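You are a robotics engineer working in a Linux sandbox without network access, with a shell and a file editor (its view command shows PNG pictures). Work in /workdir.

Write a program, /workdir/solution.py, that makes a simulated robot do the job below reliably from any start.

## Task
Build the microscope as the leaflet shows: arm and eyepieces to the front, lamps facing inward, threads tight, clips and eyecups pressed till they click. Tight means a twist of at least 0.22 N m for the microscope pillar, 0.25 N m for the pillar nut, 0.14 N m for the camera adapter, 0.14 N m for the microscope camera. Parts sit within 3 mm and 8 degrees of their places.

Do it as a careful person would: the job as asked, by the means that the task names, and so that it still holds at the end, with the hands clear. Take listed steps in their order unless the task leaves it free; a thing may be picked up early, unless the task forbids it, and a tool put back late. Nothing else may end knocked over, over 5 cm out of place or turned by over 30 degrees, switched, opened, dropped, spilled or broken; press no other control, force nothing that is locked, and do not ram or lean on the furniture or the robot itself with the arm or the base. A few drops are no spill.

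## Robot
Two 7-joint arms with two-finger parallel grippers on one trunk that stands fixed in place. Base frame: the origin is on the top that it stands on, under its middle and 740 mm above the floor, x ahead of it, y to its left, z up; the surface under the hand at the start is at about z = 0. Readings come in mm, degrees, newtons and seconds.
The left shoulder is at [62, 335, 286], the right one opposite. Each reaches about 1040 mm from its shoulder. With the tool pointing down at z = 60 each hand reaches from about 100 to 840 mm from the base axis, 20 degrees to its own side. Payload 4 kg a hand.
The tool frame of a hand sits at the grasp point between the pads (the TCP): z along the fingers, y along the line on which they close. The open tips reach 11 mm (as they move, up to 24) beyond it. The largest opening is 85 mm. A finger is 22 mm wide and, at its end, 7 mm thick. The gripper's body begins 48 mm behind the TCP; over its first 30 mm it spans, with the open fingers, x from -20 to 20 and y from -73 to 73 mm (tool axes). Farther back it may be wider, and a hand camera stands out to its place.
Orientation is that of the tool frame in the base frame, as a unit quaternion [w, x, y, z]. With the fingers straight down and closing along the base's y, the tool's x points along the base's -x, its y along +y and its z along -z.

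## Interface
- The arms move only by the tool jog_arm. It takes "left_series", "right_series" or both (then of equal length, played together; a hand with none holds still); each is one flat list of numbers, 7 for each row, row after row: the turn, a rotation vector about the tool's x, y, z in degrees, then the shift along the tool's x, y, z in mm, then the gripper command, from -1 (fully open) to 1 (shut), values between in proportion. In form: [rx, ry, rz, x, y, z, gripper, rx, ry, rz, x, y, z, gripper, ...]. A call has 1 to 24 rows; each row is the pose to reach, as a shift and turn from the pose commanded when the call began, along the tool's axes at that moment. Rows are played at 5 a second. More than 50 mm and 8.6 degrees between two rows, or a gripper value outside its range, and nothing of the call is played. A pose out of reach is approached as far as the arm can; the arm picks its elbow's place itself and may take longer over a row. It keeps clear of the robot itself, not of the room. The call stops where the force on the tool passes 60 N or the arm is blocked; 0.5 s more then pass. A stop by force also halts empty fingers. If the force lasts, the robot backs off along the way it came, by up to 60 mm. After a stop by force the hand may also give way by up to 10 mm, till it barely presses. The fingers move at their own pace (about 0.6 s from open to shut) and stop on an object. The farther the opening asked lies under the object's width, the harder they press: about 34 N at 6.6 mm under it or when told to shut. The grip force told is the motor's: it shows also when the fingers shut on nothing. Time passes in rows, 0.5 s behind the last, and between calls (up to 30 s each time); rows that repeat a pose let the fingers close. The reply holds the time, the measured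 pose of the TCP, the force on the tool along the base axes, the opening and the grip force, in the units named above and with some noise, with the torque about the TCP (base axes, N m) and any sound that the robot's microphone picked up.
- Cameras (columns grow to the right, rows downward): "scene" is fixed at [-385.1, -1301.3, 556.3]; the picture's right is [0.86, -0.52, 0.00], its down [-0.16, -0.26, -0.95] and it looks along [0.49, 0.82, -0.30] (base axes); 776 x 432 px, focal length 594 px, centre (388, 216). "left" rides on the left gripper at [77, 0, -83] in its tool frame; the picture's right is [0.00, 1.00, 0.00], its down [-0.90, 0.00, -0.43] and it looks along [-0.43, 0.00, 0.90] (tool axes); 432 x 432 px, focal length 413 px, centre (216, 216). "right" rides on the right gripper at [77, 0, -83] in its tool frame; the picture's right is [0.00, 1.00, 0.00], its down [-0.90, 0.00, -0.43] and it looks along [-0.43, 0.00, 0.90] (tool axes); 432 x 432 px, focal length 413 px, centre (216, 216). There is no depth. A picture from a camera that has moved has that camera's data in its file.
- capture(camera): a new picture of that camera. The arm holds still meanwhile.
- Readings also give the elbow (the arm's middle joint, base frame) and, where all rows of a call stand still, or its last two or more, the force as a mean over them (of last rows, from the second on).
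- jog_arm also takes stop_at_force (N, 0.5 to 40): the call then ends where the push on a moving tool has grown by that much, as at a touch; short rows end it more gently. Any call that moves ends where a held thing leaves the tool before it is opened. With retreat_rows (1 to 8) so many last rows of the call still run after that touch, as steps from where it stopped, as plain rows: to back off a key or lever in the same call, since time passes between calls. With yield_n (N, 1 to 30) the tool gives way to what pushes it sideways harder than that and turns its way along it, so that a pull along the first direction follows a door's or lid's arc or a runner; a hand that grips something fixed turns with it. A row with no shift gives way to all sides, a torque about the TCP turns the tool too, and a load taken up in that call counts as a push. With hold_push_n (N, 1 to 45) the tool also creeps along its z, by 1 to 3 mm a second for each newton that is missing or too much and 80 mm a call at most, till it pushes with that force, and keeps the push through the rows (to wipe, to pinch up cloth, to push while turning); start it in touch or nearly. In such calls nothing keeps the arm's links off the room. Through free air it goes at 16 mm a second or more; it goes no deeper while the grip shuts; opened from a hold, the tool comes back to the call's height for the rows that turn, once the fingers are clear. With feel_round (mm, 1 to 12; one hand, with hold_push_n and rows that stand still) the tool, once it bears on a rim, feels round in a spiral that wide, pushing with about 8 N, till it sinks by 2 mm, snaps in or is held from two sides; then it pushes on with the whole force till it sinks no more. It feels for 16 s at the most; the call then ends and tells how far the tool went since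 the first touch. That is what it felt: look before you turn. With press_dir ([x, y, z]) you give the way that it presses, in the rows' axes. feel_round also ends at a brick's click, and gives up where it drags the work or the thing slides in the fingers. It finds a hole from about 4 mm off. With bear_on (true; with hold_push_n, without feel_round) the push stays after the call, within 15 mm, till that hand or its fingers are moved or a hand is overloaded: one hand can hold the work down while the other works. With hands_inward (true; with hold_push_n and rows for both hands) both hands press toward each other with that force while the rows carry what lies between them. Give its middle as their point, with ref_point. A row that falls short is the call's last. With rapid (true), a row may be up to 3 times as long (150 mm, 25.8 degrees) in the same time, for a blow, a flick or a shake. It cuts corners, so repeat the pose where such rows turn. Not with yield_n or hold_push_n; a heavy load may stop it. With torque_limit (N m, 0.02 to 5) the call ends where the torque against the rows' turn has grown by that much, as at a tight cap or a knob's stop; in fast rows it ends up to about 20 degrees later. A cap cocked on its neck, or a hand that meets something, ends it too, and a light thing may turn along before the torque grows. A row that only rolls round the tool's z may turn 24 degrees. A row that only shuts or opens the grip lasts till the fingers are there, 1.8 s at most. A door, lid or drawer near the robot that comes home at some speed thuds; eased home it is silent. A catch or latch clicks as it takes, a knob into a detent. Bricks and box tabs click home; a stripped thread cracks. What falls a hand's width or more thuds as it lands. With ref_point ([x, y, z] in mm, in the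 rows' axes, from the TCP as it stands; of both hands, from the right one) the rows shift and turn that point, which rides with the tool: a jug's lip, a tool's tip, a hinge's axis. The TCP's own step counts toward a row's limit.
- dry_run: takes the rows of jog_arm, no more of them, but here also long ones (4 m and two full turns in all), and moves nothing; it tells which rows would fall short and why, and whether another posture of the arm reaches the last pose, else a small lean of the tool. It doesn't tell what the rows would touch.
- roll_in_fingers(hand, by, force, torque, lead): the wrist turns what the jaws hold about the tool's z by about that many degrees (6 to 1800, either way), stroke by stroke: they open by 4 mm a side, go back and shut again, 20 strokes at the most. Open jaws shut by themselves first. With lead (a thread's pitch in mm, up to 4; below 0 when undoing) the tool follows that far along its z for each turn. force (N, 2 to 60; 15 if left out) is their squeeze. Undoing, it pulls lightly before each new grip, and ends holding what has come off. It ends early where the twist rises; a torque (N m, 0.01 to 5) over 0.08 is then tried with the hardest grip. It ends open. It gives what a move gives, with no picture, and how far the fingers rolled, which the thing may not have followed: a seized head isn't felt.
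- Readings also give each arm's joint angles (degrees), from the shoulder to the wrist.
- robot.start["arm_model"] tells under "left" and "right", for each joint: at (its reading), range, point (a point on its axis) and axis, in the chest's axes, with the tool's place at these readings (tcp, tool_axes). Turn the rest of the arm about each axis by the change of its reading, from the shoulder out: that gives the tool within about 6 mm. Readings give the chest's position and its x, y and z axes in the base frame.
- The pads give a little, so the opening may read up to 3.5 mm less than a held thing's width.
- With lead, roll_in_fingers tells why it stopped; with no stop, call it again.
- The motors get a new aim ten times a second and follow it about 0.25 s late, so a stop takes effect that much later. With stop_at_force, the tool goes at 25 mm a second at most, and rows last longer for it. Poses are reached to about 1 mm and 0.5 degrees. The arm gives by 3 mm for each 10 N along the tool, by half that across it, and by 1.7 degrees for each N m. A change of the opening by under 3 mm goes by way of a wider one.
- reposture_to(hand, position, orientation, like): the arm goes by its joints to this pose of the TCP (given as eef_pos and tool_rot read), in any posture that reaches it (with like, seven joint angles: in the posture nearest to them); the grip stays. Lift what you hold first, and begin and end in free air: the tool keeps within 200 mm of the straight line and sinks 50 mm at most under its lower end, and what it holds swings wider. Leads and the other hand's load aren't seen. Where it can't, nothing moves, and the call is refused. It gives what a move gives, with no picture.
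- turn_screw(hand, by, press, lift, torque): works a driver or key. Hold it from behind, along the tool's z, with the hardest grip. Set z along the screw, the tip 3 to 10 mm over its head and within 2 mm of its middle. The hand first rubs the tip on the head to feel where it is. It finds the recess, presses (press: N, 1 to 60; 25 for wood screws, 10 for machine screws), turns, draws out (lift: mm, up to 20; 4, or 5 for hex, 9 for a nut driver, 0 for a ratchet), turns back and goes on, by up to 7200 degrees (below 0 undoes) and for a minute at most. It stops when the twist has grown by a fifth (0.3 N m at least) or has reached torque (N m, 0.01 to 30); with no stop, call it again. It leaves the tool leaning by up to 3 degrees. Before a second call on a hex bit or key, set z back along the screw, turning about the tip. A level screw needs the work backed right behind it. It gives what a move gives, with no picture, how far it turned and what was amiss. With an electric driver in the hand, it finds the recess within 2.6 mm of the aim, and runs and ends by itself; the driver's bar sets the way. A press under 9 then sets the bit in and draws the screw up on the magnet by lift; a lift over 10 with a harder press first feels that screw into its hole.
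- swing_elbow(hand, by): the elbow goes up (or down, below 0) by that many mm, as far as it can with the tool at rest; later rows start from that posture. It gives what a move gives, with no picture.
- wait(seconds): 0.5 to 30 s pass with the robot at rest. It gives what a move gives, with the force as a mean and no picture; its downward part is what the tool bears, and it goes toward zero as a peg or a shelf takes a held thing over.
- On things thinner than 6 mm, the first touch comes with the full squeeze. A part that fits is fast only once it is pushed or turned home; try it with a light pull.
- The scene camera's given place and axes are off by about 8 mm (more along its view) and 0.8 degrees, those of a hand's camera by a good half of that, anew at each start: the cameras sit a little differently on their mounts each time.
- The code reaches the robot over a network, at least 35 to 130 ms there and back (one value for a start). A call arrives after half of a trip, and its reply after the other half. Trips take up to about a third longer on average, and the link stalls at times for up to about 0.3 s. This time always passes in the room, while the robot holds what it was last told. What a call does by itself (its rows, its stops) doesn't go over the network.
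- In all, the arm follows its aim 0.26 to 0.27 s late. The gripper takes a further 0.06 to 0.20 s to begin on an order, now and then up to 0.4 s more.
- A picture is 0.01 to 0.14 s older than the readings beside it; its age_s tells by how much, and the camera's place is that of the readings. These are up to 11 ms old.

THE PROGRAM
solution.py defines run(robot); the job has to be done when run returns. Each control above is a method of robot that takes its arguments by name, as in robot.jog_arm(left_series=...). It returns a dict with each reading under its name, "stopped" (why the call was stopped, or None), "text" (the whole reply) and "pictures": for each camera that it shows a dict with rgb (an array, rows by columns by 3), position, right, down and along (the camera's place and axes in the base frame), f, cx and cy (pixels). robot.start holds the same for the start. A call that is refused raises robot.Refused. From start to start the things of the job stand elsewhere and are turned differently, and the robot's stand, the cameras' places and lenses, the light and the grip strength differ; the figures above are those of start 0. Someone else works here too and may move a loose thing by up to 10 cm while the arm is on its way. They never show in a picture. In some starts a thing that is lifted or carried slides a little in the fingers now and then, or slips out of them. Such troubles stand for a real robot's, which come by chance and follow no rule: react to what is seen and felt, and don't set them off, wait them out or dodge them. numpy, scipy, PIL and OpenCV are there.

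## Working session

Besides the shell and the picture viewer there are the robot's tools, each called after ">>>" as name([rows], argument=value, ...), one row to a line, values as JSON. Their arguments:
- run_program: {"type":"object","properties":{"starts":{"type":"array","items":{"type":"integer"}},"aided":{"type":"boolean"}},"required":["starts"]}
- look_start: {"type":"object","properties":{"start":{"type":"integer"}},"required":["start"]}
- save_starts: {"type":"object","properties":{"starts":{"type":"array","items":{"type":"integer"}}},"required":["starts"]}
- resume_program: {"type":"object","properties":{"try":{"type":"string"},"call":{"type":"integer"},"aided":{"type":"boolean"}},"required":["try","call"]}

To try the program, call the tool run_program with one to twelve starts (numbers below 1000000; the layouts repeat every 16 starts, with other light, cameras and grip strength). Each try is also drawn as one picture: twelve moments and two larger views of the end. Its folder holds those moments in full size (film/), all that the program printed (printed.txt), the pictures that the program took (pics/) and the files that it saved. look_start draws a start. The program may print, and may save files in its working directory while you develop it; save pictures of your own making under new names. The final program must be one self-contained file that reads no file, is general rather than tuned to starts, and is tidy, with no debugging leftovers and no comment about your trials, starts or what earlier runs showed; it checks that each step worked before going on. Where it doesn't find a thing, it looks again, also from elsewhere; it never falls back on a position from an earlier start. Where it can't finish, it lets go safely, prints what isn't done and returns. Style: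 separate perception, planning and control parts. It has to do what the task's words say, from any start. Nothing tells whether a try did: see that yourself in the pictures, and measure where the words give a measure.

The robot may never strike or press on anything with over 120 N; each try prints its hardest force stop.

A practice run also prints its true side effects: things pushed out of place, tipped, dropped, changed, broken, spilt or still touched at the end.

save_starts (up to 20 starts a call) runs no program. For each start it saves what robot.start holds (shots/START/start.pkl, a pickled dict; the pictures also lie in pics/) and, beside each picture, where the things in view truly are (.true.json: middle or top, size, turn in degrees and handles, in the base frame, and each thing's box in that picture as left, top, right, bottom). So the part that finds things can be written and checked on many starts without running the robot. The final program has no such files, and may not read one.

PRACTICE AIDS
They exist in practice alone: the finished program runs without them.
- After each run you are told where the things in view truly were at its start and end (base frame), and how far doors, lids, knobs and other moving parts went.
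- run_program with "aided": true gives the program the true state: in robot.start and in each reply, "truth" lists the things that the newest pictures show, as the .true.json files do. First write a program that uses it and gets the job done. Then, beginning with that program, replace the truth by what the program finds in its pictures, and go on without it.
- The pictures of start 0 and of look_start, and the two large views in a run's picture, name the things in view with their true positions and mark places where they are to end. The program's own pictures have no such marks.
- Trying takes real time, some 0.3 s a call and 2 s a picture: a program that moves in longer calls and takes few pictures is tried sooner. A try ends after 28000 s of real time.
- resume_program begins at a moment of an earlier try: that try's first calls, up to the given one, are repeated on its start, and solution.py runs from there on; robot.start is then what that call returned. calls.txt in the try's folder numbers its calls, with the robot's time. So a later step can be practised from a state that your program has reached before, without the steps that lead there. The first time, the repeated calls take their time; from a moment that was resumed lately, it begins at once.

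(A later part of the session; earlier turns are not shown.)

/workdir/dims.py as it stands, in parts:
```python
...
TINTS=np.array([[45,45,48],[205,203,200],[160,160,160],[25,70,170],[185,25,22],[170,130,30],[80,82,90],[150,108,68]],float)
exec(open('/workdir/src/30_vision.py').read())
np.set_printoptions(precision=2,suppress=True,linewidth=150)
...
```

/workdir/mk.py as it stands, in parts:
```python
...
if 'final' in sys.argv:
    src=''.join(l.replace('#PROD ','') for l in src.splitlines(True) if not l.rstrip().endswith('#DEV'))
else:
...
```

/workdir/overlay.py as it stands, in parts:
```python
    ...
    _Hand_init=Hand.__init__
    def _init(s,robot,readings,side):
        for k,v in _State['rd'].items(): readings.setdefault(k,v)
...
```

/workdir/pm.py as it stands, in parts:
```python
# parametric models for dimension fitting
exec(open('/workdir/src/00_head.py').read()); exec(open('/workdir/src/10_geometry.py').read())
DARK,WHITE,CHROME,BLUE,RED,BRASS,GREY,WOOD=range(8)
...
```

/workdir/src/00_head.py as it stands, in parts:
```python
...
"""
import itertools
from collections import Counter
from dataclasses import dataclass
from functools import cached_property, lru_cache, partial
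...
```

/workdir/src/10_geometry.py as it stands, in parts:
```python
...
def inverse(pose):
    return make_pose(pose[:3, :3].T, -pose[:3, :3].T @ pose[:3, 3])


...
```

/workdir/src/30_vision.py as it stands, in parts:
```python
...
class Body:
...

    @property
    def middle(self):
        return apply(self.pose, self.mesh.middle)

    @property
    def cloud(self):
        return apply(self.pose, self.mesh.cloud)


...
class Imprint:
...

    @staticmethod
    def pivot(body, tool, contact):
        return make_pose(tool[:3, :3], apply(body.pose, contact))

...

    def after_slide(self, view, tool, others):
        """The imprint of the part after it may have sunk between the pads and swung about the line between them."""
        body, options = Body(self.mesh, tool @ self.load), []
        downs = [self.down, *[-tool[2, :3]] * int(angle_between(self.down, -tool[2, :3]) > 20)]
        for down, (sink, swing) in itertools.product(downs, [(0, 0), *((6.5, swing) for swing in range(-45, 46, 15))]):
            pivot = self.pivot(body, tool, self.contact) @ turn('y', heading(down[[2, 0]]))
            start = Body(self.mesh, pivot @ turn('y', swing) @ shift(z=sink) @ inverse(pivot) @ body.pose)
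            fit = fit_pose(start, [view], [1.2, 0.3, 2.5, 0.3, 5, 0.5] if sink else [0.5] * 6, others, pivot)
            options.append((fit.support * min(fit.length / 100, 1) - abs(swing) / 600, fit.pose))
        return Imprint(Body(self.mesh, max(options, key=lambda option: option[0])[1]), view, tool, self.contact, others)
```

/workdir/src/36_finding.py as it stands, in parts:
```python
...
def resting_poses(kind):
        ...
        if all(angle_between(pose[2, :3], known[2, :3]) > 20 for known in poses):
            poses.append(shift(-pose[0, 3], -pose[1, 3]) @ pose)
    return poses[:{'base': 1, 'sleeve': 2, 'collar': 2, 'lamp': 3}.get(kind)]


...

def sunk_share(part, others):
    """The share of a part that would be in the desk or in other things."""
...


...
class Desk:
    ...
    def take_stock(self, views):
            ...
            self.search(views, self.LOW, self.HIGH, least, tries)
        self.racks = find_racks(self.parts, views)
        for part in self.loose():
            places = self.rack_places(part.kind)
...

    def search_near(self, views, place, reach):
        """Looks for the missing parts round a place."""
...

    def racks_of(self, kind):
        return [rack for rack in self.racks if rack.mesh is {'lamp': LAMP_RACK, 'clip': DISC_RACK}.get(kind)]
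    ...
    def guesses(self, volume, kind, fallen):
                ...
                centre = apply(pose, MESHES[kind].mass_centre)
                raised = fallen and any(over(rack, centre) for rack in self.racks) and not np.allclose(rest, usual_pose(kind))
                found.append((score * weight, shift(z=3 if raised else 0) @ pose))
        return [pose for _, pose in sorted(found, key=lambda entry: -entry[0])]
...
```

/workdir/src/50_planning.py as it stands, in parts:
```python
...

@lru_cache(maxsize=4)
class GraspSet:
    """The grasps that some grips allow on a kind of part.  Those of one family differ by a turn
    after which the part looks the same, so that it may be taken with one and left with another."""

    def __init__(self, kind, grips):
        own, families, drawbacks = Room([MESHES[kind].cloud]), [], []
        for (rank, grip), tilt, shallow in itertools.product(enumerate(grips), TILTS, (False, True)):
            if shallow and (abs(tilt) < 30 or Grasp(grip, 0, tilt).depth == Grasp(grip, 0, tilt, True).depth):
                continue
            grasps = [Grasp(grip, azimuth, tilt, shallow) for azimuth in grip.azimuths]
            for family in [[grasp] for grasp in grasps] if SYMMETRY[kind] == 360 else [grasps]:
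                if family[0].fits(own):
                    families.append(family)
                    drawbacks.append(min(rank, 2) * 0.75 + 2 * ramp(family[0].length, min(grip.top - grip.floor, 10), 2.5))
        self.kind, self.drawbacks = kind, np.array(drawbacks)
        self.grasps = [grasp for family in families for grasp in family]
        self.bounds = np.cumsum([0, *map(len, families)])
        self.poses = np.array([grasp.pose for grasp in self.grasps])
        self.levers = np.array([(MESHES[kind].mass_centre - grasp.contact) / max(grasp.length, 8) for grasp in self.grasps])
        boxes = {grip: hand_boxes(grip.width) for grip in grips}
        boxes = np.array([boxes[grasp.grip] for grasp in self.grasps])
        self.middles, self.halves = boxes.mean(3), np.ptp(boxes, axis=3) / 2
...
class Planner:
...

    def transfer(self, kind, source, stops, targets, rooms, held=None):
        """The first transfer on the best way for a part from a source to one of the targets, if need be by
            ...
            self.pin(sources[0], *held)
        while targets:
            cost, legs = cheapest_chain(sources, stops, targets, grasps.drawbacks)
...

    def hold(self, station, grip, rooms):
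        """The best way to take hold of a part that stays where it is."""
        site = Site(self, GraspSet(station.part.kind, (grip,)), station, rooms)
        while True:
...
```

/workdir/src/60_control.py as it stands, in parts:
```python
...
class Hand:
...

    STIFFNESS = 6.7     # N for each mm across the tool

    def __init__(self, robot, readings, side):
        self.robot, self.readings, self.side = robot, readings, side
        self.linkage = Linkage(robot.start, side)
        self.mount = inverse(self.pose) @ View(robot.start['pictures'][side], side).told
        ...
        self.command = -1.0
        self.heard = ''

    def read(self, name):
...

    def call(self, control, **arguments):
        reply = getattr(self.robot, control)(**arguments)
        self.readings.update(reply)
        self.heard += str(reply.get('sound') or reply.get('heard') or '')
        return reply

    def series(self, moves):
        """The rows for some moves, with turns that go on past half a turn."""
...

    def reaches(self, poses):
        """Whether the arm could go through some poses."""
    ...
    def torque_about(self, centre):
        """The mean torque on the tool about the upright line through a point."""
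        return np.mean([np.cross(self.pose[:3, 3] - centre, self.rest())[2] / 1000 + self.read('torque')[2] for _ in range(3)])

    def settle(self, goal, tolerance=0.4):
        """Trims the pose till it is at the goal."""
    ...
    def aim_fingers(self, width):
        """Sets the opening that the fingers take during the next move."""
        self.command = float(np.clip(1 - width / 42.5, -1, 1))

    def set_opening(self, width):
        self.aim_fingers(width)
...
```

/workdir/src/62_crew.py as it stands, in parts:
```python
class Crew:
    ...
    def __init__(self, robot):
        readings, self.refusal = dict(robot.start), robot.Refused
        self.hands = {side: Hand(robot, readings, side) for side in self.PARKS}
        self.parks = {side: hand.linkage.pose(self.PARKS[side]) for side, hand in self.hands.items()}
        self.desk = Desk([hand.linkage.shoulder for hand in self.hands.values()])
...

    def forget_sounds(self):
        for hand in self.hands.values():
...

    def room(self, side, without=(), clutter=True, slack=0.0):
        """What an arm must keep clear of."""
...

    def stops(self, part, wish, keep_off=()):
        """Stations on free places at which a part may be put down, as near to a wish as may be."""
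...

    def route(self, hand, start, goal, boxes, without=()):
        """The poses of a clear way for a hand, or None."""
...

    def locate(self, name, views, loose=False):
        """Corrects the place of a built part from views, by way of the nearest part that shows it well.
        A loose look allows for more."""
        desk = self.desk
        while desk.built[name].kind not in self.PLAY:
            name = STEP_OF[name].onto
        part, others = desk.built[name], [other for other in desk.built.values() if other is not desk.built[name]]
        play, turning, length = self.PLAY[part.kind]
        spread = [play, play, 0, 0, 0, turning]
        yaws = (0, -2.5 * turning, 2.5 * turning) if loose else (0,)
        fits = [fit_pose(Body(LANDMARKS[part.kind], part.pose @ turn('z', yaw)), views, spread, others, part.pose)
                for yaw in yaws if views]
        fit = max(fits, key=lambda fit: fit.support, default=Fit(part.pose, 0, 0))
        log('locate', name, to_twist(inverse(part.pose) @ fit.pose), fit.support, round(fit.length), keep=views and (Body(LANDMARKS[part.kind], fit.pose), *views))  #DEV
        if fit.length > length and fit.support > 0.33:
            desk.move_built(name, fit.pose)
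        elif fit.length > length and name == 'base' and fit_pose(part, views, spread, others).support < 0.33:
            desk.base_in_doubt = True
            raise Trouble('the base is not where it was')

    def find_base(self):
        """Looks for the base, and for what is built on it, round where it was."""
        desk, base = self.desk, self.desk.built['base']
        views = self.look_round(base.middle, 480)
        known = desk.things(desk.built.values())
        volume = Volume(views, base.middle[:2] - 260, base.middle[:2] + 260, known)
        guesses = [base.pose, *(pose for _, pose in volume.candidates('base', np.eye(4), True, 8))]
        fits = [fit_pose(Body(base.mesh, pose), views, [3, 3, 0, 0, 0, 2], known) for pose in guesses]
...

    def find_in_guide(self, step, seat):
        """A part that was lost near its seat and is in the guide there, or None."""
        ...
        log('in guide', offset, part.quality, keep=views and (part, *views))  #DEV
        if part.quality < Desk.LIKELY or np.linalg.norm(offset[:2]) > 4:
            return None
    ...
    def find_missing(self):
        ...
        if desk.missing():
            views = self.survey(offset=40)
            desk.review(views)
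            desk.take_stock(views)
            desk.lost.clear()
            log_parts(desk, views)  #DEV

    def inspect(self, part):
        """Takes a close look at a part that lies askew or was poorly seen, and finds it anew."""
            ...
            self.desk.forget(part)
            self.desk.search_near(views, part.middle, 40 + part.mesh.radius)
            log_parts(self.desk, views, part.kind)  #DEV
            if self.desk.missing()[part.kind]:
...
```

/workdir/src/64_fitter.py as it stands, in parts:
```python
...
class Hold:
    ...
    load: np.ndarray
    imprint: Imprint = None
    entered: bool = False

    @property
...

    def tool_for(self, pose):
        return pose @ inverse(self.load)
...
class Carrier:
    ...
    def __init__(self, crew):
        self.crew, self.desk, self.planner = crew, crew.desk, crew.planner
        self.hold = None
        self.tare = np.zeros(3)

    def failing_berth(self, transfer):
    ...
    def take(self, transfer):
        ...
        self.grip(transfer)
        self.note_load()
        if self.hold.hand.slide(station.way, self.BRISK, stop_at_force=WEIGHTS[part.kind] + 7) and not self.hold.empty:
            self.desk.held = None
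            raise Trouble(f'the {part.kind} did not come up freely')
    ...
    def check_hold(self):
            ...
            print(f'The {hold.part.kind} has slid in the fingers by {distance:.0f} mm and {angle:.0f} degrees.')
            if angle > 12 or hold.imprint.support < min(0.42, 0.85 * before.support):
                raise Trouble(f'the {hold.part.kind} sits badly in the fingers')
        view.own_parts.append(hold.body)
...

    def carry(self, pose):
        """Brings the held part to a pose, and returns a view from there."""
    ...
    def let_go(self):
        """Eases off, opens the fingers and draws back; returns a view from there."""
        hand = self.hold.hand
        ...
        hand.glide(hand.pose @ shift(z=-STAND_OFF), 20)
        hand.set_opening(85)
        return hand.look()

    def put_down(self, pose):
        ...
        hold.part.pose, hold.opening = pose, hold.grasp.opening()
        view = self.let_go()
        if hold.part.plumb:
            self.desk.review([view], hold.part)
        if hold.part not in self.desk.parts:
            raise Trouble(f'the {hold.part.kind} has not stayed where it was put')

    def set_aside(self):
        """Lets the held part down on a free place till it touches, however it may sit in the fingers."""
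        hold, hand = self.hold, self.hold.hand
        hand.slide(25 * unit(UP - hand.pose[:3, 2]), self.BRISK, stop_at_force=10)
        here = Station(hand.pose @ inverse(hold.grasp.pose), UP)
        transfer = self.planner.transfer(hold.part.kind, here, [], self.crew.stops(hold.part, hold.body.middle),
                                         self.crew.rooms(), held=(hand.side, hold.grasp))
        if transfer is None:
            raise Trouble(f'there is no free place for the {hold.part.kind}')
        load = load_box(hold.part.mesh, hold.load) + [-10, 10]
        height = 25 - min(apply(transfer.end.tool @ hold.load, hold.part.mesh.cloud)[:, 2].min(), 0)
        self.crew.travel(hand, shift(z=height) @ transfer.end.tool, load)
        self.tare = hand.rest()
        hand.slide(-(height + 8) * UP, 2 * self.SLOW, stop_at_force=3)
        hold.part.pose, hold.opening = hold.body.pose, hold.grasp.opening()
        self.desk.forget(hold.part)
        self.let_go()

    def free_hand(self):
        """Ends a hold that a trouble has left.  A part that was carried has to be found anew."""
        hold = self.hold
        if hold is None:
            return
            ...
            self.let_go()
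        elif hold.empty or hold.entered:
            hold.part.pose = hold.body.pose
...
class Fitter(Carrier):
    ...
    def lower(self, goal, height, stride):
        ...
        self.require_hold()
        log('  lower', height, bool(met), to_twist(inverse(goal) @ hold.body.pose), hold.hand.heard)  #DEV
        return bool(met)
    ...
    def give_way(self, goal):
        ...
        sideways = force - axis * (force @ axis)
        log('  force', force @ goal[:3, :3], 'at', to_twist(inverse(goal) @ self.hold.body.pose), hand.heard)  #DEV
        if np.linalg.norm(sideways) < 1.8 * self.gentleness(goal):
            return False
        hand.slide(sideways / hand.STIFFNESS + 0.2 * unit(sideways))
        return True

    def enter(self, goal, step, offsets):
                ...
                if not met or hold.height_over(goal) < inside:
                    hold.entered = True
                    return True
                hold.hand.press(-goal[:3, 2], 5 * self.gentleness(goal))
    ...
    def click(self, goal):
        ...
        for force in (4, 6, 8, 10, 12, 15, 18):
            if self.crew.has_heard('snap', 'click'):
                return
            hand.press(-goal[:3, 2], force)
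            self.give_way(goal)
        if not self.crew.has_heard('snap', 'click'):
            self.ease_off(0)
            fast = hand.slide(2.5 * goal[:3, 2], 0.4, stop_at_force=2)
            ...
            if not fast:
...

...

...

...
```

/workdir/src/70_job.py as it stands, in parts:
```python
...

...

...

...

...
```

View /workdir/tmp/a.png

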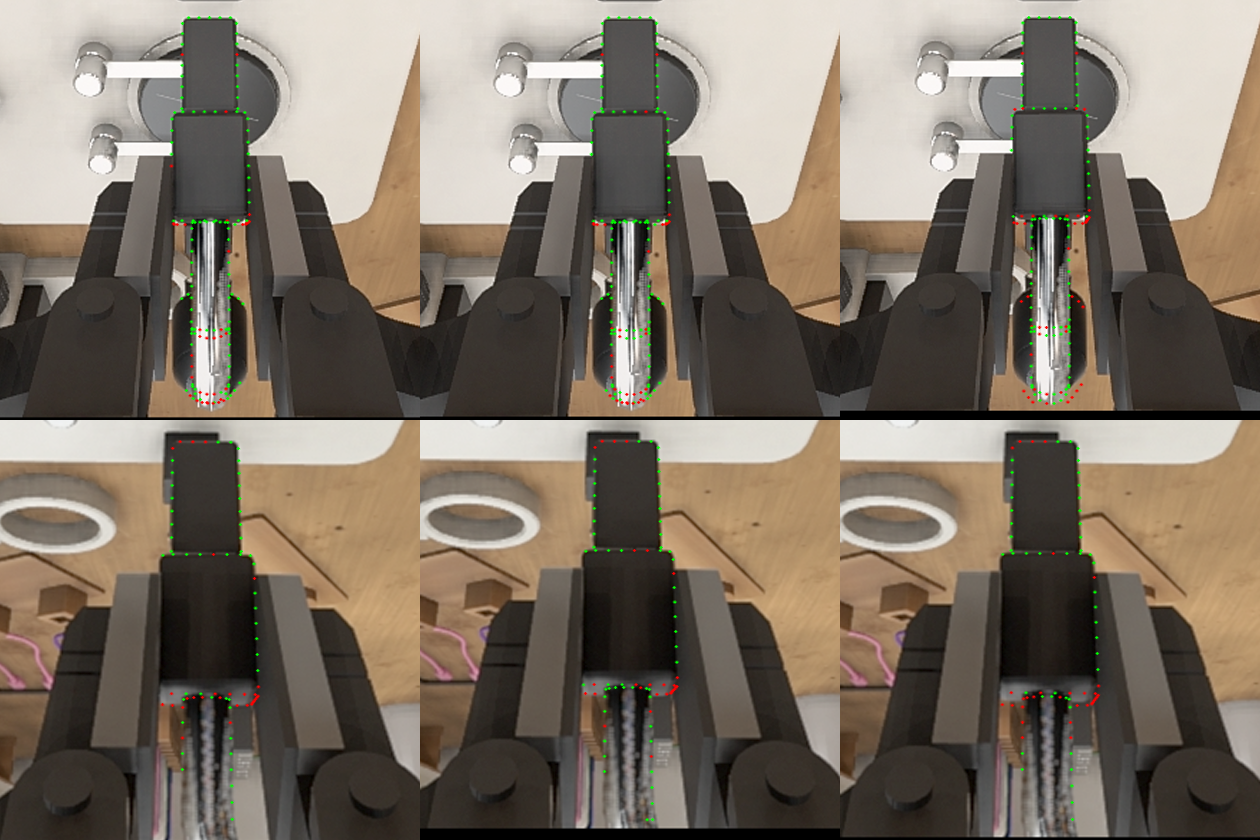

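```bash
cd /workdir; cp -r src tmp/src_ctx6a; cat > tmp/e1.py <<'E'
exec(open('/workdir/ed.py').read())
edit('10_geometry.py',
("    return make_pose(pose[:3, :3].T, -pose[:3, :3].T @ pose[:3, 3])\n","    return np.linalg.inv(pose)\n"))
edit('30_vision.py',
(("    def after_slide(self, view, tool, others):",None),'''    def after_slide(self, view, tool, others):
        """The imprint of the part after it may have sunk between the pads and swung about the line between them."""
        body, options = Body(self.mesh, tool @ self.load), []
        pivot = self.pivot(body, tool, self.contact)
        downs = [self.down, *[-tool[2, :3]] * int(angle_between(self.down, -tool[2, :3]) > 20)]
        for down, sink, swing in itertools.product(downs, (0, 4, 8, 12), range(-60, 61, 10)):
            slide = shift(*sink * unit(down * [1, 0, 1])) @ turn('y', swing)
            start = Body(self.mesh, pivot @ slide @ inverse(pivot) @ body.pose)
            fit = fit_pose(start, [view], [1.5, 0.3, 1.5, 0.3, 4, 0.5], others, pivot)
            options.append((fit.support * min(fit.length / 100, 1) - abs(swing) / 600 - sink / 400, fit.pose))
        return Imprint(Body(self.mesh, max(options, key=lambda option: option[0])[1]), view, tool, self.contact, others)
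'''))
edit('36_finding.py',
("            poses.append(shift(-pose[0, 3], -pose[1, 3]) @ pose)\n","            poses.append(shift(*-apply(pose, mesh.mass_centre)[:2]) @ pose)\n"),
("def sunk_share(part, others):",'''def polished(part, views, known):
    """The part fitted on, free to lean on other things, for as long as that explains the views better."""
    best = part
    for _ in range(4):
        part = examine(part.kind, part.pose @ turn('x', 0.6 * part.plumb), views, known, freedom=2.5)
        if part.quality > best.quality + (0.08 if best.plumb else 0.01):
            best = part
        elif part.quality < best.quality + 0.01:
            break
    return best


def grounded(part, others):
    """The pose of a part that seems to float, let down on to what is under it."""
    points, below = part.cloud, np.vstack([[[0, 0, -1]], *(other.cloud for other in others)])
    columns = cKDTree(below[:, :2]).query_ball_point(points[:, :2], 2.5)
    gaps = [z - below[column, 2][below[column, 2] < z + 3].max(initial=0) for z, column in zip(points[:, 2], columns)]
    return shift(z=-np.clip(min(gaps), 0, 5)) @ part.pose


def sunk_share(part, others):'''),
("        self.racks = find_racks(self.parts, views)\n","        self.racks += [rack for rack in find_racks(self.loose(), views) if all(rack.mesh is not old.mesh for old in self.racks)]\n"),
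(("    def search_near(self, views, place, reach):","    def racks_of"),'''    def search_near(self, views, place, reach, hints=()):
        """Looks for the missing parts round a place, also where they were believed to be."""
        low, high = np.maximum(place[:2] - reach, self.LOW), np.minimum(place[:2] + reach, self.HIGH)
        if not hints:
            self.search(views, low, high, self.SURE + 0.05, 6)
        self.search(views, low, high, self.LIKELY if len(views) < 2 else self.POSSIBLE, 30, fallen=True, hints=hints)

    def search(self, views, low, high, least, tries, fallen=False, hints=()):
        """Adds the missing parts that show between two corners of the desk."""
        missing, known = self.missing(), self.things()
        if not missing:
            return
        volume, pool = Volume(views, low, high, known), []
        for kind, count in missing.items():
            found, good = [], []
            for pose in [hint.pose for hint in hints if hint.kind == kind] + self.rack_places(kind) \\
                    + self.guesses(volume, kind, fallen)[:tries]:
                found.append(examine(kind, pose, views, known))
                if found[-1].quality > 0.62 and not any(overlap(found[-1], part) for part in good):
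                    good.append(found[-1])
                if len(good) == count and not fallen:
                    break
            found.sort(key=lambda part: -part.quality)
            pool += [polished(part, views, known) if fallen and rank < 4 * count and part.quality > 0.15 else part
                     for rank, part in enumerate(found)]
        for part in sorted(pool, key=lambda part: -part.quality * part.mesh.radius ** 0.1 * (1 if part.lean < 135 else 0.8)):
            rivals = self.loose() + [other for other in [*self.built.values(), *self.mistakes] if other.kind == part.kind]
            if (part.quality > least + 0.12 * (part.kind == 'clip') and self.missing()[part.kind]
                    and not any(overlap(part, other) for other in near(rivals, part, 100))):
                self.parts.append(part)
                if part.kind == 'base':
                    self.built['base'] = part
                elif hints and not part.plumb:
                    part.pose = grounded(part, near(known, part, part.mesh.radius))

'''),
("                raised = fallen and any(over(rack, centre) for rack in self.racks) and not np.allclose(rest, usual_pose(kind))\n",
 "                raised = any(over(rack, centre) for rack in self.racks) and not np.allclose(rest, usual_pose(kind))\n"),
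)
edit('50_planning.py',
(("@lru_cache(maxsize=4)\nclass GraspSet:","        self.grasps = [grasp for family"),'''@lru_cache(maxsize=4)
def possible_grasps(kind, grips):
    """The grasps that some grips allow on a kind of part."""
    own, families, drawbacks = Room([MESHES[kind].cloud]), [], []
    for (rank, grip), tilt, shallow in itertools.product(enumerate(grips), TILTS, (False, True)):
        if shallow and (abs(tilt) < 30 or Grasp(grip, 0, tilt).depth == Grasp(grip, 0, tilt, True).depth):
            continue
        grasps = [Grasp(grip, azimuth, tilt, shallow) for azimuth in grip.azimuths]
        for family in [[grasp] for grasp in grasps] if SYMMETRY[kind] == 360 else [grasps]:
            if family[0].fits(own):
                families.append(family)
                drawbacks.append(min(rank, 2) * 0.75 + 2 * ramp(family[0].length, min(grip.top - grip.floor, 10), 2.5))
    return GraspSet(kind, families, drawbacks)


class GraspSet:
    """Families of grasps on a kind of part.  Those of one family differ by a turn after which
    the part looks the same, so that it may be taken with one and left with another."""

    def __init__(self, kind, families, drawbacks):
        self.kind, self.drawbacks = kind, np.array(drawbacks)
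'''),
("        boxes = {grip: hand_boxes(grip.width) for grip in grips}\n","        boxes = {family[0].grip: hand_boxes(family[0].grip.width) for family in families}\n"),
(("    def transfer(self, kind, source","        while targets:"),'''    def transfer(self, kind, source, stops, targets, rooms):
        """The first transfer on the best way for a part from a source to one of the targets,
        if need be by stops where it is put down and taken anew."""
        grasps = possible_grasps(kind, GRIPS[kind])
        sources, stops, targets = ([Site(self, grasps, station, rooms) for station in stations]
                                   for stations in ([source], stops, targets))
'''),
(("    @staticmethod\n    def pin(","    def hold(self"),'''    def delivery(self, kind, side, grasp, stations, rooms):
        """The best berth at one of some stations for a hand that has its grasp already, or None."""
        hand, grasps = SIDES.index(side), GraspSet(kind, [[grasp]], [0])
        sites = [Site(self, grasps, station, rooms) for station in stations]
        while sites:
            site = min(sites, key=lambda site: site.table[hand, 0] + site.station.fee)
            if site.table[hand, 0] == np.inf:
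                break
            if self.confirms(site, hand, 0):
                return site.berth(hand, 0)
        return None

'''),
("GraspSet(station.part.kind, (grip,))","possible_grasps(station.part.kind, (grip,))"),
)
edit('00_head.py',("import itertools\n","import copy\nimport itertools\n"))
edit('60_control.py',
("    STIFFNESS = 6.7     # N for each mm across the tool\n","    GIVE = np.array([0.15, 0.15, 0.3])      # mm for each N along the tool's axes\n"),
("    def __init__(self, robot, readings, side):\n        self.robot, self.readings, self.side = robot, readings, side\n",
 "    def __init__(self, robot, readings, sounds, side):\n        self.robot, self.readings, self.sounds, self.side = robot, readings, sounds, side\n"),
("        self.heard = ''\n",""),
("        self.heard += str(reply.get('sound') or reply.get('heard') or '')\n","        self.sounds += re.findall('snap|click|pop', str(reply.get('sound') or reply.get('heard') or ''))\n"),
("    def call(self, control",'''    def deflection(self, force):
        """How far a force on the tool moves it."""
        axes = self.pose[:3, :3]
        return axes @ (self.GIVE * (force @ axes))

    def call(self, control'''),
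(("    def series(self, moves):","    def reaches("),'''    def series(self, moves, commands=None):
        """The rows for some moves, with turns that go on past half a turn."""
        values, last = [], np.zeros(3)
        for move, command in zip(moves, commands or itertools.repeat(self.command)):
            offset, rotation = np.split(to_twist(move), 2)
            last = min(rotation, rotation - 360 * unit(rotation), key=lambda vector: np.linalg.norm(vector - last))
            values += [*last, *offset, command]
        return {f'{self.side}_series': [float(value) for value in values]}

    def play(self, poses, widths=None, **options):
        """Plays a row for each pose, with the fingers at some widths or as they were last aimed.
        Returns why the rows were stopped, or None."""
        origin = self.pose
        commands = [self.aim_fingers(width) for width in widths] if widths else [self.command] * len(poses)
        for first in range(0, len(poses), 23):
            chunk = slice(first, first + 23)
            stopped = self.call('jog_arm', **self.series(inverse(origin) @ poses[chunk], commands[chunk]), **options)['stopped']
            if stopped:
                return stopped
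            origin = poses[chunk][-1]
        return None

'''),
("        self.command = float(np.clip(1 - width / 42.5, -1, 1))\n","        self.command = float(np.clip(1 - width / 42.5, -1, 1))\n        return self.command\n"),
("        self.rest()\n        for _ in range(4):\n            distance, angle","        self.rest()\n        for _ in range(3):\n            distance, angle"),
)
edit('00_head.py',("import itertools\n","import itertools\nimport re\n"))
edit('62_crew.py',
("        self.hands = {side: Hand(robot, readings, side) for side in self.PARKS}\n","        self.sounds = []\n        self.hands = {side: Hand(robot, readings, self.sounds, side) for side in self.PARKS}\n"),
(("    def forget_sounds(self):","    def room("),'''    def heard_last(self, *sounds):
        return bool(self.sounds) and self.sounds[-1] in sounds

'''),
(("    def stops(self, part","    def route("),'''    def stops(self, part, wish, keep_off=(), held=False):
        """Stations on free places at which a part may be put down, as near to a wish as may be.
        For a part that is held already there are more turns, and as a last resort the way it was found."""
        rests = [part.mesh.toppled(np.array(side, float)) for side in STEADY_SIDES[part.kind]]
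        fees = [2.5 if rest[2, 2] > 0.999 else 4.0 if SYMMETRY[part.kind] else 5.5 for rest in rests]
        stations = []
        for rest, fee in [*zip(rests, fees), *[(part.pose, 15.0)] * held]:
            points = apply(rest, part.mesh.cloud)
            rest = shift(*-apply(rest, part.mesh.middle)[:2], -points[:, 2].min()) @ rest
            radius = np.linalg.norm(apply(rest, part.mesh.cloud)[:, :2 if fee < 15 else 3], axis=1).max()
            period = SYMMETRY[part.kind] if rest[2, 2] > 0.999 and not held else 360
            stations += [Station(shift(*place) @ turn('z', yaw) @ rest, 40 * UP, fee=fee + rank / 20)
                         for rank, place in enumerate(self.desk.places_near(wish, radius, keep_off))
                         for yaw in range(0, period, 45) or (0,)]
        return stations

'''),
(("    def locate(self, name","    def find_base("),'''    def locate(self, name, views, loose=False):
        """Corrects the place of a built part from views, by way of the nearest part that shows it well;
        returns whether they showed it.  If the look is loose or the fit poor, it may have moved farther."""
        desk = self.desk
        while desk.built[name].kind not in self.PLAY:
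            name = STEP_OF[name].onto
        part, others = desk.built[name], [other for other in desk.built.values() if other is not desk.built[name]]
        play, turning, length = self.PLAY[part.kind]

        def fits(mesh, scale, yaws):
            return [fit_pose(Body(mesh, part.pose @ turn('z', yaw * turning)), views, [scale * play] * 2 + [0, 0, 0, turning],
                             others, part.pose) for yaw in yaws if views]

        fit = max(fits(LANDMARKS[part.kind], 1, [0]), key=lambda fit: fit.support, default=Fit(part.pose, 0, 0))
        if loose or fit.support < 0.45:
            wider = max(fits(LANDMARKS[part.kind], 2, (0, -2.5, 2.5, -5, 5)), key=lambda fit: fit.support, default=fit)
            fit = wider if wider.support > fit.support + 0.05 else fit
        log('locate', name, to_twist(inverse(part.pose) @ fit.pose), fit.support, round(fit.length), keep=views and (Body(LANDMARKS[part.kind], fit.pose), *views))  #DEV
        if fit.length > length and fit.support > 0.33:
            desk.move_built(name, fit.pose)
            return True
        if fit.length > length and name == 'base' and fits(part.mesh, 2, [0])[0].support < 0.33:
            desk.base_in_doubt = True
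            raise Trouble('the base is not where it was')
        return False

'''),
("    def find_in_guide(self, step, seat):","    def find_in_guide(self, step, seat, least=Desk.LIKELY):"),
("        if part.quality < Desk.LIKELY or np.linalg","        if part.quality < least or np.linalg"),
("            views = self.survey(offset=40)\n","            views = self.survey(next(self.offsets))\n"),
("            desk.lost.clear()\n","            desk.lost.clear()\n            if desk.missing():\n                desk.mistakes.clear()\n"),
("        self.sounds = []\n","        self.sounds, self.offsets = [], itertools.cycle((40, -50, 90, 0))\n"),
("            self.desk.search_near(views, part.middle, 40 + part.mesh.radius)\n","            self.desk.search_near(views, part.middle, 40 + part.mesh.radius, [part])\n"),
)
edit('64_fitter.py',
("    imprint: Imprint = None\n    entered: bool = False\n","    imprint: Imprint = None\n    target: Station = None      # where the part is to go, as long as it isn't in its guide\n"),
("    def tool_for(self, pose):",'''    @property
    def present_grasp(self):
        grasp = copy.copy(self.grasp)
        grasp.pose = inverse(self.load)
        return grasp

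    def tool_for(self, pose):'''),
("        self.hold = None\n        self.tare = np.zeros(3)\n","        self.hold = self.last_view = None\n        self.tare = np.zeros(3)\n"),
("        self.note_load()\n        if self.hold.hand.slide","        self.note_load()\n        self.hold.target = Station(transfer.goal, transfer.end.station.way, transfer.end.station.floor)\n        if self.hold.hand.slide"),
("            if angle > 12 or hold.imprint.support < min(0.42, 0.85 * before.support):\n",
 "            if hold.imprint.support < min(0.42, 0.85 * before.support) or (
                    angle > 4 and hold.target and not self.berth_at([hold.target])):\n".replace("\n  ","\n  ")) if False else
("            if angle > 12 or hold.imprint.support < min(0.42, 0.85 * before.support):\n",
 "            hindered = angle > 4 and hold.target and not self.berth_at([hold.target])\n            if hindered or hold.imprint.support < min(0.42, 0.85 * before.support):\n"),
)
E
python3 - <<'E'
s=open('/workdir/tmp/e1.py').read()
i=s.index('("            if angle > 12 or hold.imprint.support'); j=s.index('if False else\n')+len('if False else\n')
open('/workdir/tmp/e1.py','w').write(s[:i]+s[j:])
E
cat >> tmp/e1.py <<'E'
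edit('64_fitter.py',
("    def carry(self, pose):",'''    def berth_at(self, stations):
        """The best berth at one of some stations for the held part as it sits in the fingers, or None."""
        hold = self.hold
        plan = partial(self.planner.delivery, hold.part.kind, hold.hand.side, hold.present_grasp, stations)
        return plan(self.crew.rooms()) or plan(self.crew.rooms(clutter=False, slack=1.0))

    def carry(self, pose):'''),
("        hand.set_opening(85)\n        return hand.look()\n","        hand.set_opening(85)\n        self.last_view = hand.look()\n"),
("        view = self.let_go()\n        if hold.part.plumb:\n            self.desk.review([view], hold.part)\n","        self.let_go()\n        if hold.part.plumb:\n            self.desk.review([self.last_view], hold.part)\n"),
('"""Eases off, opens the fingers and draws back; returns a view from there."""','"""Eases off, opens the fingers, draws back and takes a view from there."""'),
(("    def set_aside(self):","    def free_hand("),'''    def set_aside(self):
        """Lets the held part down on a free place till it touches, however it may sit in the fingers."""
        hold, hand = self.hold, self.hold.hand
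        hand.slide(25 * unit(UP - hand.pose[:3, 2]), self.BRISK, stop_at_force=10)
        berth = self.berth_at(self.crew.stops(hold.part, hold.body.middle, held=True))
        if berth is None:
            hold.load = inverse(hold.grasp.pose)
            berth = self.berth_at([station_of(hold.part)])
        if berth is None:
            raise Trouble(f'there is no free place for the {hold.part.kind}')
        try:
            self.crew.travel(hand, shift(z=30) @ berth.tool, load_box(hold.part.mesh, hold.load) + [-10, 10])
        except Trouble:
            self.planner.shunned.append((hand.side, berth.tool, np.inf))
            raise
        self.tare = hand.rest()
        hand.slide(-38 * UP, 2 * self.SLOW, stop_at_force=3)
        hold.part.pose, hold.opening = hold.body.pose, berth.opening
        self.desk.forget(hold.part)
        self.let_go()

'''),
("        elif hold.empty or hold.entered:","        elif hold.empty or hold.target is None:"),
("                    hold.entered = True\n","                    hold.target = None\n"),
(", hold.hand.heard)  #DEV",")  #DEV"),
("self.hold.body.pose), hand.heard)  #DEV","self.hold.body.pose))  #DEV"),
("        hand.slide(sideways / hand.STIFFNESS + 0.2 * unit(sideways))\n","        hand.slide(hand.deflection(sideways) + 0.2 * unit(sideways))\n"),
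("            if self.crew.has_heard('snap', 'click'):\n                return\n","            if self.crew.heard_last('snap', 'click'):\n                return\n"),
("        if not self.crew.has_heard('snap', 'click'):\n","        if not self.crew.heard_last('snap', 'click'):\n"),
("                raise Trouble(f'the {self.hold.part.kind} does not click')\n","                raise Trouble(f'the {self.hold.part.kind} does not click')\n            self.crew.sounds.clear()\n"),
(("    def follow_push(self, centre):","    def tighten("),'''    def follow_push(self, centre):
        """Shifts the noted centre of a thread toward where the part pushes the hand."""
        hand = self.hold.hand
        centre[:2] += 0.5 * hand.deflection(hand.read('ft_force'))[:2]

    def regrip(self, centre, back):
        """Opens the fingers, turns back about a thread, and grips the part anew where it stands at a centre."""
        hold, hand = self.hold, self.hold.hand
        hold.load, self.tare = inverse(hold.grasp.pose), np.zeros(3)
        place = shift(*centre + hand.deflection(hand.read('ft_force')))
        yaws = heading(hold.body.pose[:3, 0]) + np.linspace(0, back, int(np.ceil(abs(back) / 12)) + 1)
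        poses = [hand.pose, *(place @ turn('z', yaw) @ hold.grasp.pose for yaw in [*yaws, yaws[-1], yaws[-1], yaws[-1]])]
        hand.play(poses, [85 if SYMMETRY[hold.part.kind] else hold.opening] * (len(poses) - 1) + [0])
        self.require_hold()
        log('  regrip', hand.width, hand.read('finger_force'), hand.read('ft_force'), hand.pose[:3, 3] - centre)  #DEV
        self.follow_push(centre)

'''),
("hand.pose[:3, 3] - centre, hand.heard)  #DEV","hand.pose[:3, 3] - centre)  #DEV"),
("hand.pose[:2, 3] - centre[:2], hand.heard)  #DEV","hand.pose[:2, 3] - centre[:2])  #DEV"),
("*((min(room, free), 8) if free > 15","*((min(room, free), 10) if free > 15"),
)
edit('70_job.py',
("        desk.built[step.name] = part\n        self.verify(step, fitter.let_go())\n","        desk.built[step.name] = part\n        fitter.let_go()\n        if not (step.thread or self.crew.heard_last('snap', 'click')):\n            self.verify(step)\n"),
("        self.crew.forget_sounds()\n",""),
("        fitter, desk = self.fitter, self.desk\n        if desk.base_in_doubt:","        fitter, desk = self.fitter, self.desk\n        self.crew.sounds.clear()\n        if desk.base_in_doubt:"),
("        self.fitter.hold.entered = True\n",""),
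("    def verify(self, step, view):","    def verify(self, step):"),
("        desk, part = self.desk, self.desk.built[step.name]\n        fit =","        desk, part, view = self.desk, self.desk.built[step.name], self.fitter.last_view\n        fit ="),
("        found = self.crew.find_in_guide(step, part.pose)\n","        found = self.crew.find_in_guide(step, part.pose, 0.3)\n"),
("            if step.kind == 'camera' or step is STEPS[-1]:","            if step.click:\n                yield f'make sure that the {step.name} holds', partial(self.secure, step)\n            if step.kind == 'camera' or step is STEPS[-1]:"),
("    def tighten(self, name, grip, torque):",'''    def secure(self, step):
        """Presses a part home again if it was heard to pop out of its catch."""
        part = self.desk.built[step.name]
        for _ in range(3):
            if not self.crew.heard_last('pop'):
                return
            self.take_hold(part, GRIPS[step.kind][0])
            self.fitter.click(part.pose)
            self.fitter.let_go()
        raise Trouble(f'the {step.kind} does not stay in its catch')

    def tighten(self, name, grip, torque):'''),
("        self.crew.locate(name, self.crew.look_round(part.middle, 170 + 2 * part.mesh.radius, (-45, 45)), loose=True)\n",
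 "        if not self.crew.locate(name, [self.fitter.last_view], loose=True):\n            self.crew.locate(name, self.crew.look_round(part.middle, 170 + 2 * part.mesh.radius, (-45, 45)), loose=True)\n"),
)
E
python3 tmp/e1.py && sed -i 's/def _init(s,robot,readings,side):/def _init(s,robot,readings,sounds,side):/; s/s.robot,s.readings,s.side,s.heard=robot,readings,side,'"''"';/s.robot,s.readings,s.side,s.sounds=robot,readings,side,sounds;/' overlay.py && python3 mk.py && grep -n 'entered\|heard\b\|STIFF\|GraspSet' src/*.py t5.py
```

```text
3016 lines
src/50_planning.py:205:    return GraspSet(kind, families, drawbacks)
src/50_planning.py:208:class GraspSet:
src/50_planning.py:385:        hand, grasps = SIDES.index(side), GraspSet(kind, [[grasp]], [0])
src/60_control.py:60:        self.sounds += re.findall('snap|click|pop', str(reply.get('sound') or reply.get('heard') or ''))
src/64_fitter.py:385:        """Presses the held part ever harder till it clicks.  If nothing is heard, a light pull tells if it is fast."""
src/70_job.py:168:        """Presses a part home again if it was heard to pop out of its catch."""
```

```bash
cd /workdir && ls && wc -l src/* && cat mk.py && cat overlay.py
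```

```text
cal.py
crop.py
d2.py
dev.py
devlib.py
dims.py
e1.py
e2.py
ed.py
lib.py
lst.py
meas.py
mk.py
mk.sh
mont.py
overlay.py
pics
pm.py
runs
s1.py
shots
solution.py
src
start0
sv.py
t1.py
t2.py
t3.py
t4.py
t5.py
tmp
x0.py
x1.py
x2.py
    18 src/00_head.py
   215 src/10_geometry.py
   240 src/20_models.py
   326 src/30_vision.py
    92 src/34_calibration.py
   439 src/36_finding.py
   475 src/50_planning.py
   162 src/60_control.py
   264 src/62_crew.py
   454 src/64_fitter.py
   235 src/70_job.py
  2920 total
"""mk.py [final] [resume=path] [stop=text] [fails=n] [extra.py]"""
import sys,glob,re
opt=dict(a.split('=',1) for a in sys.argv[1:] if '=' in a)
src=''.join(open(f).read() for f in sorted(glob.glob('/workdir/src/*.py')))
if 'final' in sys.argv:
    src=''.join(l.replace('#PROD ','') for l in src.splitlines(True) if not l.rstrip().endswith('#DEV'))
else:
    src+=f"\nRESUME={opt.get('resume')!r}; STOP_AT={opt.get('stop')!r}; MAX_FAILS={opt.get('fails',99)}; DROPS={opt.get('drop')!r}\n"+open('/workdir/overlay.py').read()
    src+=''.join(open(a).read() for a in sys.argv[1:] if a.endswith('.py'))
compile(src,'solution.py','exec'); open('/workdir/solution.py','w').write(src); print(len(src.splitlines()),'lines')
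import pickle as _pk, os as _os, time as _time
np.set_printoptions(precision=2,suppress=True,linewidth=200)
class Watched:
    me=None
    def __init__(s,r): s.r=r; s.n=0; s.start=r.start; s.Refused=r.Refused; s.t=r.start.get('time',0); s.last_text=''; Watched.me=s; s.kept=0; s.t0=_time.time()
    def __getattr__(s,k):
        f=getattr(s.r,k)
        def g(**a):
            s.n+=1; r=f(**a); s.t=r.get('time',s.t); s.last_text=r['text'][-260:]
            if r.get('stopped') and not any(o in a for o in('stop_at_force','torque_limit')): _out('  STOPPED',k,r['stopped'])
            snd=r.get('sound') or r.get('heard')
            if snd: _out('  SOUND',snd)
            return r
        return g
def _fmt(a): return '%.2f'%a if isinstance(a,(float,np.floating)) else str(a)
def _out(*a):
    w=Watched.me
    with open('log.txt','a') as f: f.write('%4d %6.0f '%(w.n,w.t)+' '.join(map(_fmt,a))+'\n')
def _draw(body,v,size=300):
    o=Outline(body,v)
    if not len(o.index): return np.zeros((size,size,3),np.uint8)
    c=(o.pixels.min(0)+o.pixels.max(0))/2; r=np.ptp(o.pixels,axis=0).max()/2+14; k=size/2/r
    im=cv2.warpAffine(v.rgb[...,::-1].copy(),np.array([[k,0,size/2-k*c[0]],[0,k,size/2-k*c[1]]]),(size,size),flags=cv2.INTER_CUBIC)
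    im=(255*(im/255)**.75).astype(np.uint8)
    for p,ff in zip((o.pixels-c)*k+size/2,o.nearest(np.zeros(len(o.index)),1.0)[1]): cv2.circle(im,(int(p[0]*16),int(p[1]*16)),11,(0,255,0) if ff>.3 else (0,0,255),-1,cv2.LINE_AA,4)
    return im
def _kind(mesh): return next((k for k,m in [*MESHES.items(),*LANDMARKS.items()] if m is mesh),None)
def _pack(v):
    own=[(_kind(b.mesh),b.pose,None if _kind(b.mesh) else 2*float(np.abs(b.mesh.quads[:12,:,1]).min())) for b in v.own_parts]
    return dict(jpg=cv2.imencode('.png',v.rgb)[1],told=v.told,pose=v.pose,f=v.focal,side=v.camera,own=own)
def log(*a,keep=None):
    w=Watched.me
    if keep:
        name='k%04d_%d'%(w.n,w.kept); w.kept+=1; a=(*a,name); _os.makedirs('keep',exist_ok=True)
        cv2.imwrite(f'keep/{name}.jpg',np.hstack([_draw(keep[0],v) for v in keep[1:]]))
        _pk.dump(dict(kind=_kind(keep[0].mesh),pose=keep[0].pose,views=[_pack(v) for v in keep[1:]],built=[(n,p.kind,p.pose) for n,p in w.job.desk.built.items()]),open(f'keep/{name}.pkl','wb'))
    _out(*a)
def log_parts(desk,views,kind=None):
    w=Watched.me; _os.makedirs('keep',exist_ok=True)
    _pk.dump(dict(views=[_pack(v) for v in views],parts=[(p.kind,p.pose,p.quality) for p in desk.parts],racks=[(r.mesh is LAMP_RACK,r.pose) for r in desk.racks]),open('keep/s%04d.pkl'%w.n,'wb'))
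    _out('parts; missing',list(desk.missing()),'racks',len(desk.racks),'cpu %.0f'%_time.process_time(),' | '.join('%s %d,%d,%.0f L%d q%.2f'%(p.kind,*p.pose[:3,3],p.lean,p.quality) for p in desk.loose() if kind in(None,p.kind)))
def checkpoint(job,tasks):
    w=Watched.me; d=job.desk; _out('=====',tasks[0][0],'real %.0f cpu %.0f'%(_time.time()-w.t0,_time.process_time())); _os.makedirs('state',exist_ok=True)
    _pk.dump(dict(n=w.n,left=[t[0] for t in tasks],parts=[(p.kind,p.pose,p.quality) for p in d.parts],built={k:d.parts.index(p) for k,p in d.built.items()},racks=[(r.mesh is LAMP_RACK,r.pose) for r in d.racks],
      clutter=d.clutter,covered=d.covered,twists=job.twists,strength=job.planner.strength,hands={k:(h.command,h.mount_error,h.mount) for k,h in job.crew.hands.items()},
      rd={k:v for k,v in job.crew.hands['left'].readings.items() if k not in('pictures','truth')}),open('state/%04d.pkl'%w.n,'wb'))
    if STOP_AT and STOP_AT in tasks[0][0]: raise Trouble('dev stop')
_State=_pk.load(open(RESUME,'rb')) if RESUME else None
if _State:
    _Hand_init=Hand.__init__
    def _init(s,robot,readings,sounds,side):
        for k,v in _State['rd'].items(): readings.setdefault(k,v)
        robot.start=dict(robot.start,arm_model=_State['rd']['arm_model'],**{'chest position':_State['rd']['chest position']})
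        s.robot,s.readings,s.side,s.sounds=robot,readings,side,sounds; s.linkage=Linkage(robot.start,side); s.command,s.mount_error,s.mount=_State['hands'][side]
    Hand.__init__=_init
def resume(job,tasks):
    w=Watched.me; w.job=job; S=_State
    if not S: return False
    d=job.desk; w.n=S['n']; d.parts=[Part(MESHES[k],p,k,q) for k,p,q in S['parts']]; d.built={k:d.parts[i] for k,i in S['built'].items()}
    d.racks=[Body(LAMP_RACK if a else DISC_RACK,p) for a,p in S['racks']]; d.clutter,d.covered=S['clutter'],S['covered']; job.twists=S['twists']; job.planner.strength=S['strength']
    while tasks[0][0]!=S['left'][0]: tasks.pop(0)
    return True
def fail_fast(job):
    w=Watched.me; w.fails=w.__dict__.get('fails',0)+1
    if w.fails>MAX_FAILS: job.clear_away=lambda:None; raise Trouble('dev: too many troubles')
_print=print
def print(*a):
    _print(*a); _out('PRINT',*a)
def log_plan(t):
    if t is None: return _out('plan NONE')
    g=t.start.grasp; k=t.start.station.part.kind
    _out('plan',k,t.side,'grip',GRIPS[k].index(g.grip) if g.grip in GRIPS[k] else '-','tilt',g.tilt,'az',g.azimuth,'len',float(g.length),'cost',float(t.cost),*(('via',t.end.station.pose[:2,3].round(),'up',t.end.station.pose[2,2]) if t.end.station.fee else ()))
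def inject_drop(fitter,pose):
    w=Watched.me; h=fitter.hold; done=w.__dict__.setdefault('dropped',set()); rng=np.random.default_rng(w.n+int(abs(h.hand.pose[0,3])*10))
    if not DROPS or h.part.kind not in DROPS.split(',') or h.part.kind in done: return
    done.add(h.part.kind); r=fitter.crew.route(h.hand,h.hand.pose,h.tool_for(pose),np.vstack([hand_boxes(h.hand.width),load_box(h.part.mesh,h.load)]))
    rows=paced(r,46,8.); n=max(1,int(len(rows)*rng.uniform(.1,.8))); rows=rows[:min(n+3,22)]; org=h.hand.pose; v=h.hand.series(inverse(org)@rows); k=next(iter(v))
    for i in range(max(len(rows)-3,0),len(rows)): v[k][7*i+6]=float(max(1-(h.hand.width+14)/42.5,-1))
    h.hand.call('jog_arm',**v); h.hand.rest(); h.hand.set_opening(0); _out('INJECTED DROP',h.part.kind,h.body.middle.round())
    raise Trouble('dev drop')
import fcntl as _fc
def _locked(f):
    def g(*a,**k):
        while True:
            for i in range(3):
                h=open('/tmp/stock%d.lock'%i,'w')
                try: _fc.flock(h,_fc.LOCK_EX|_fc.LOCK_NB)
                except OSError: h.close(); continue
                try: return f(*a,**k)
                finally: h.close()
            import select; select.select([],[],[],2)
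    return g
Desk.take_stock=_locked(Desk.take_stock)
cv2.setNumThreads(1)
```

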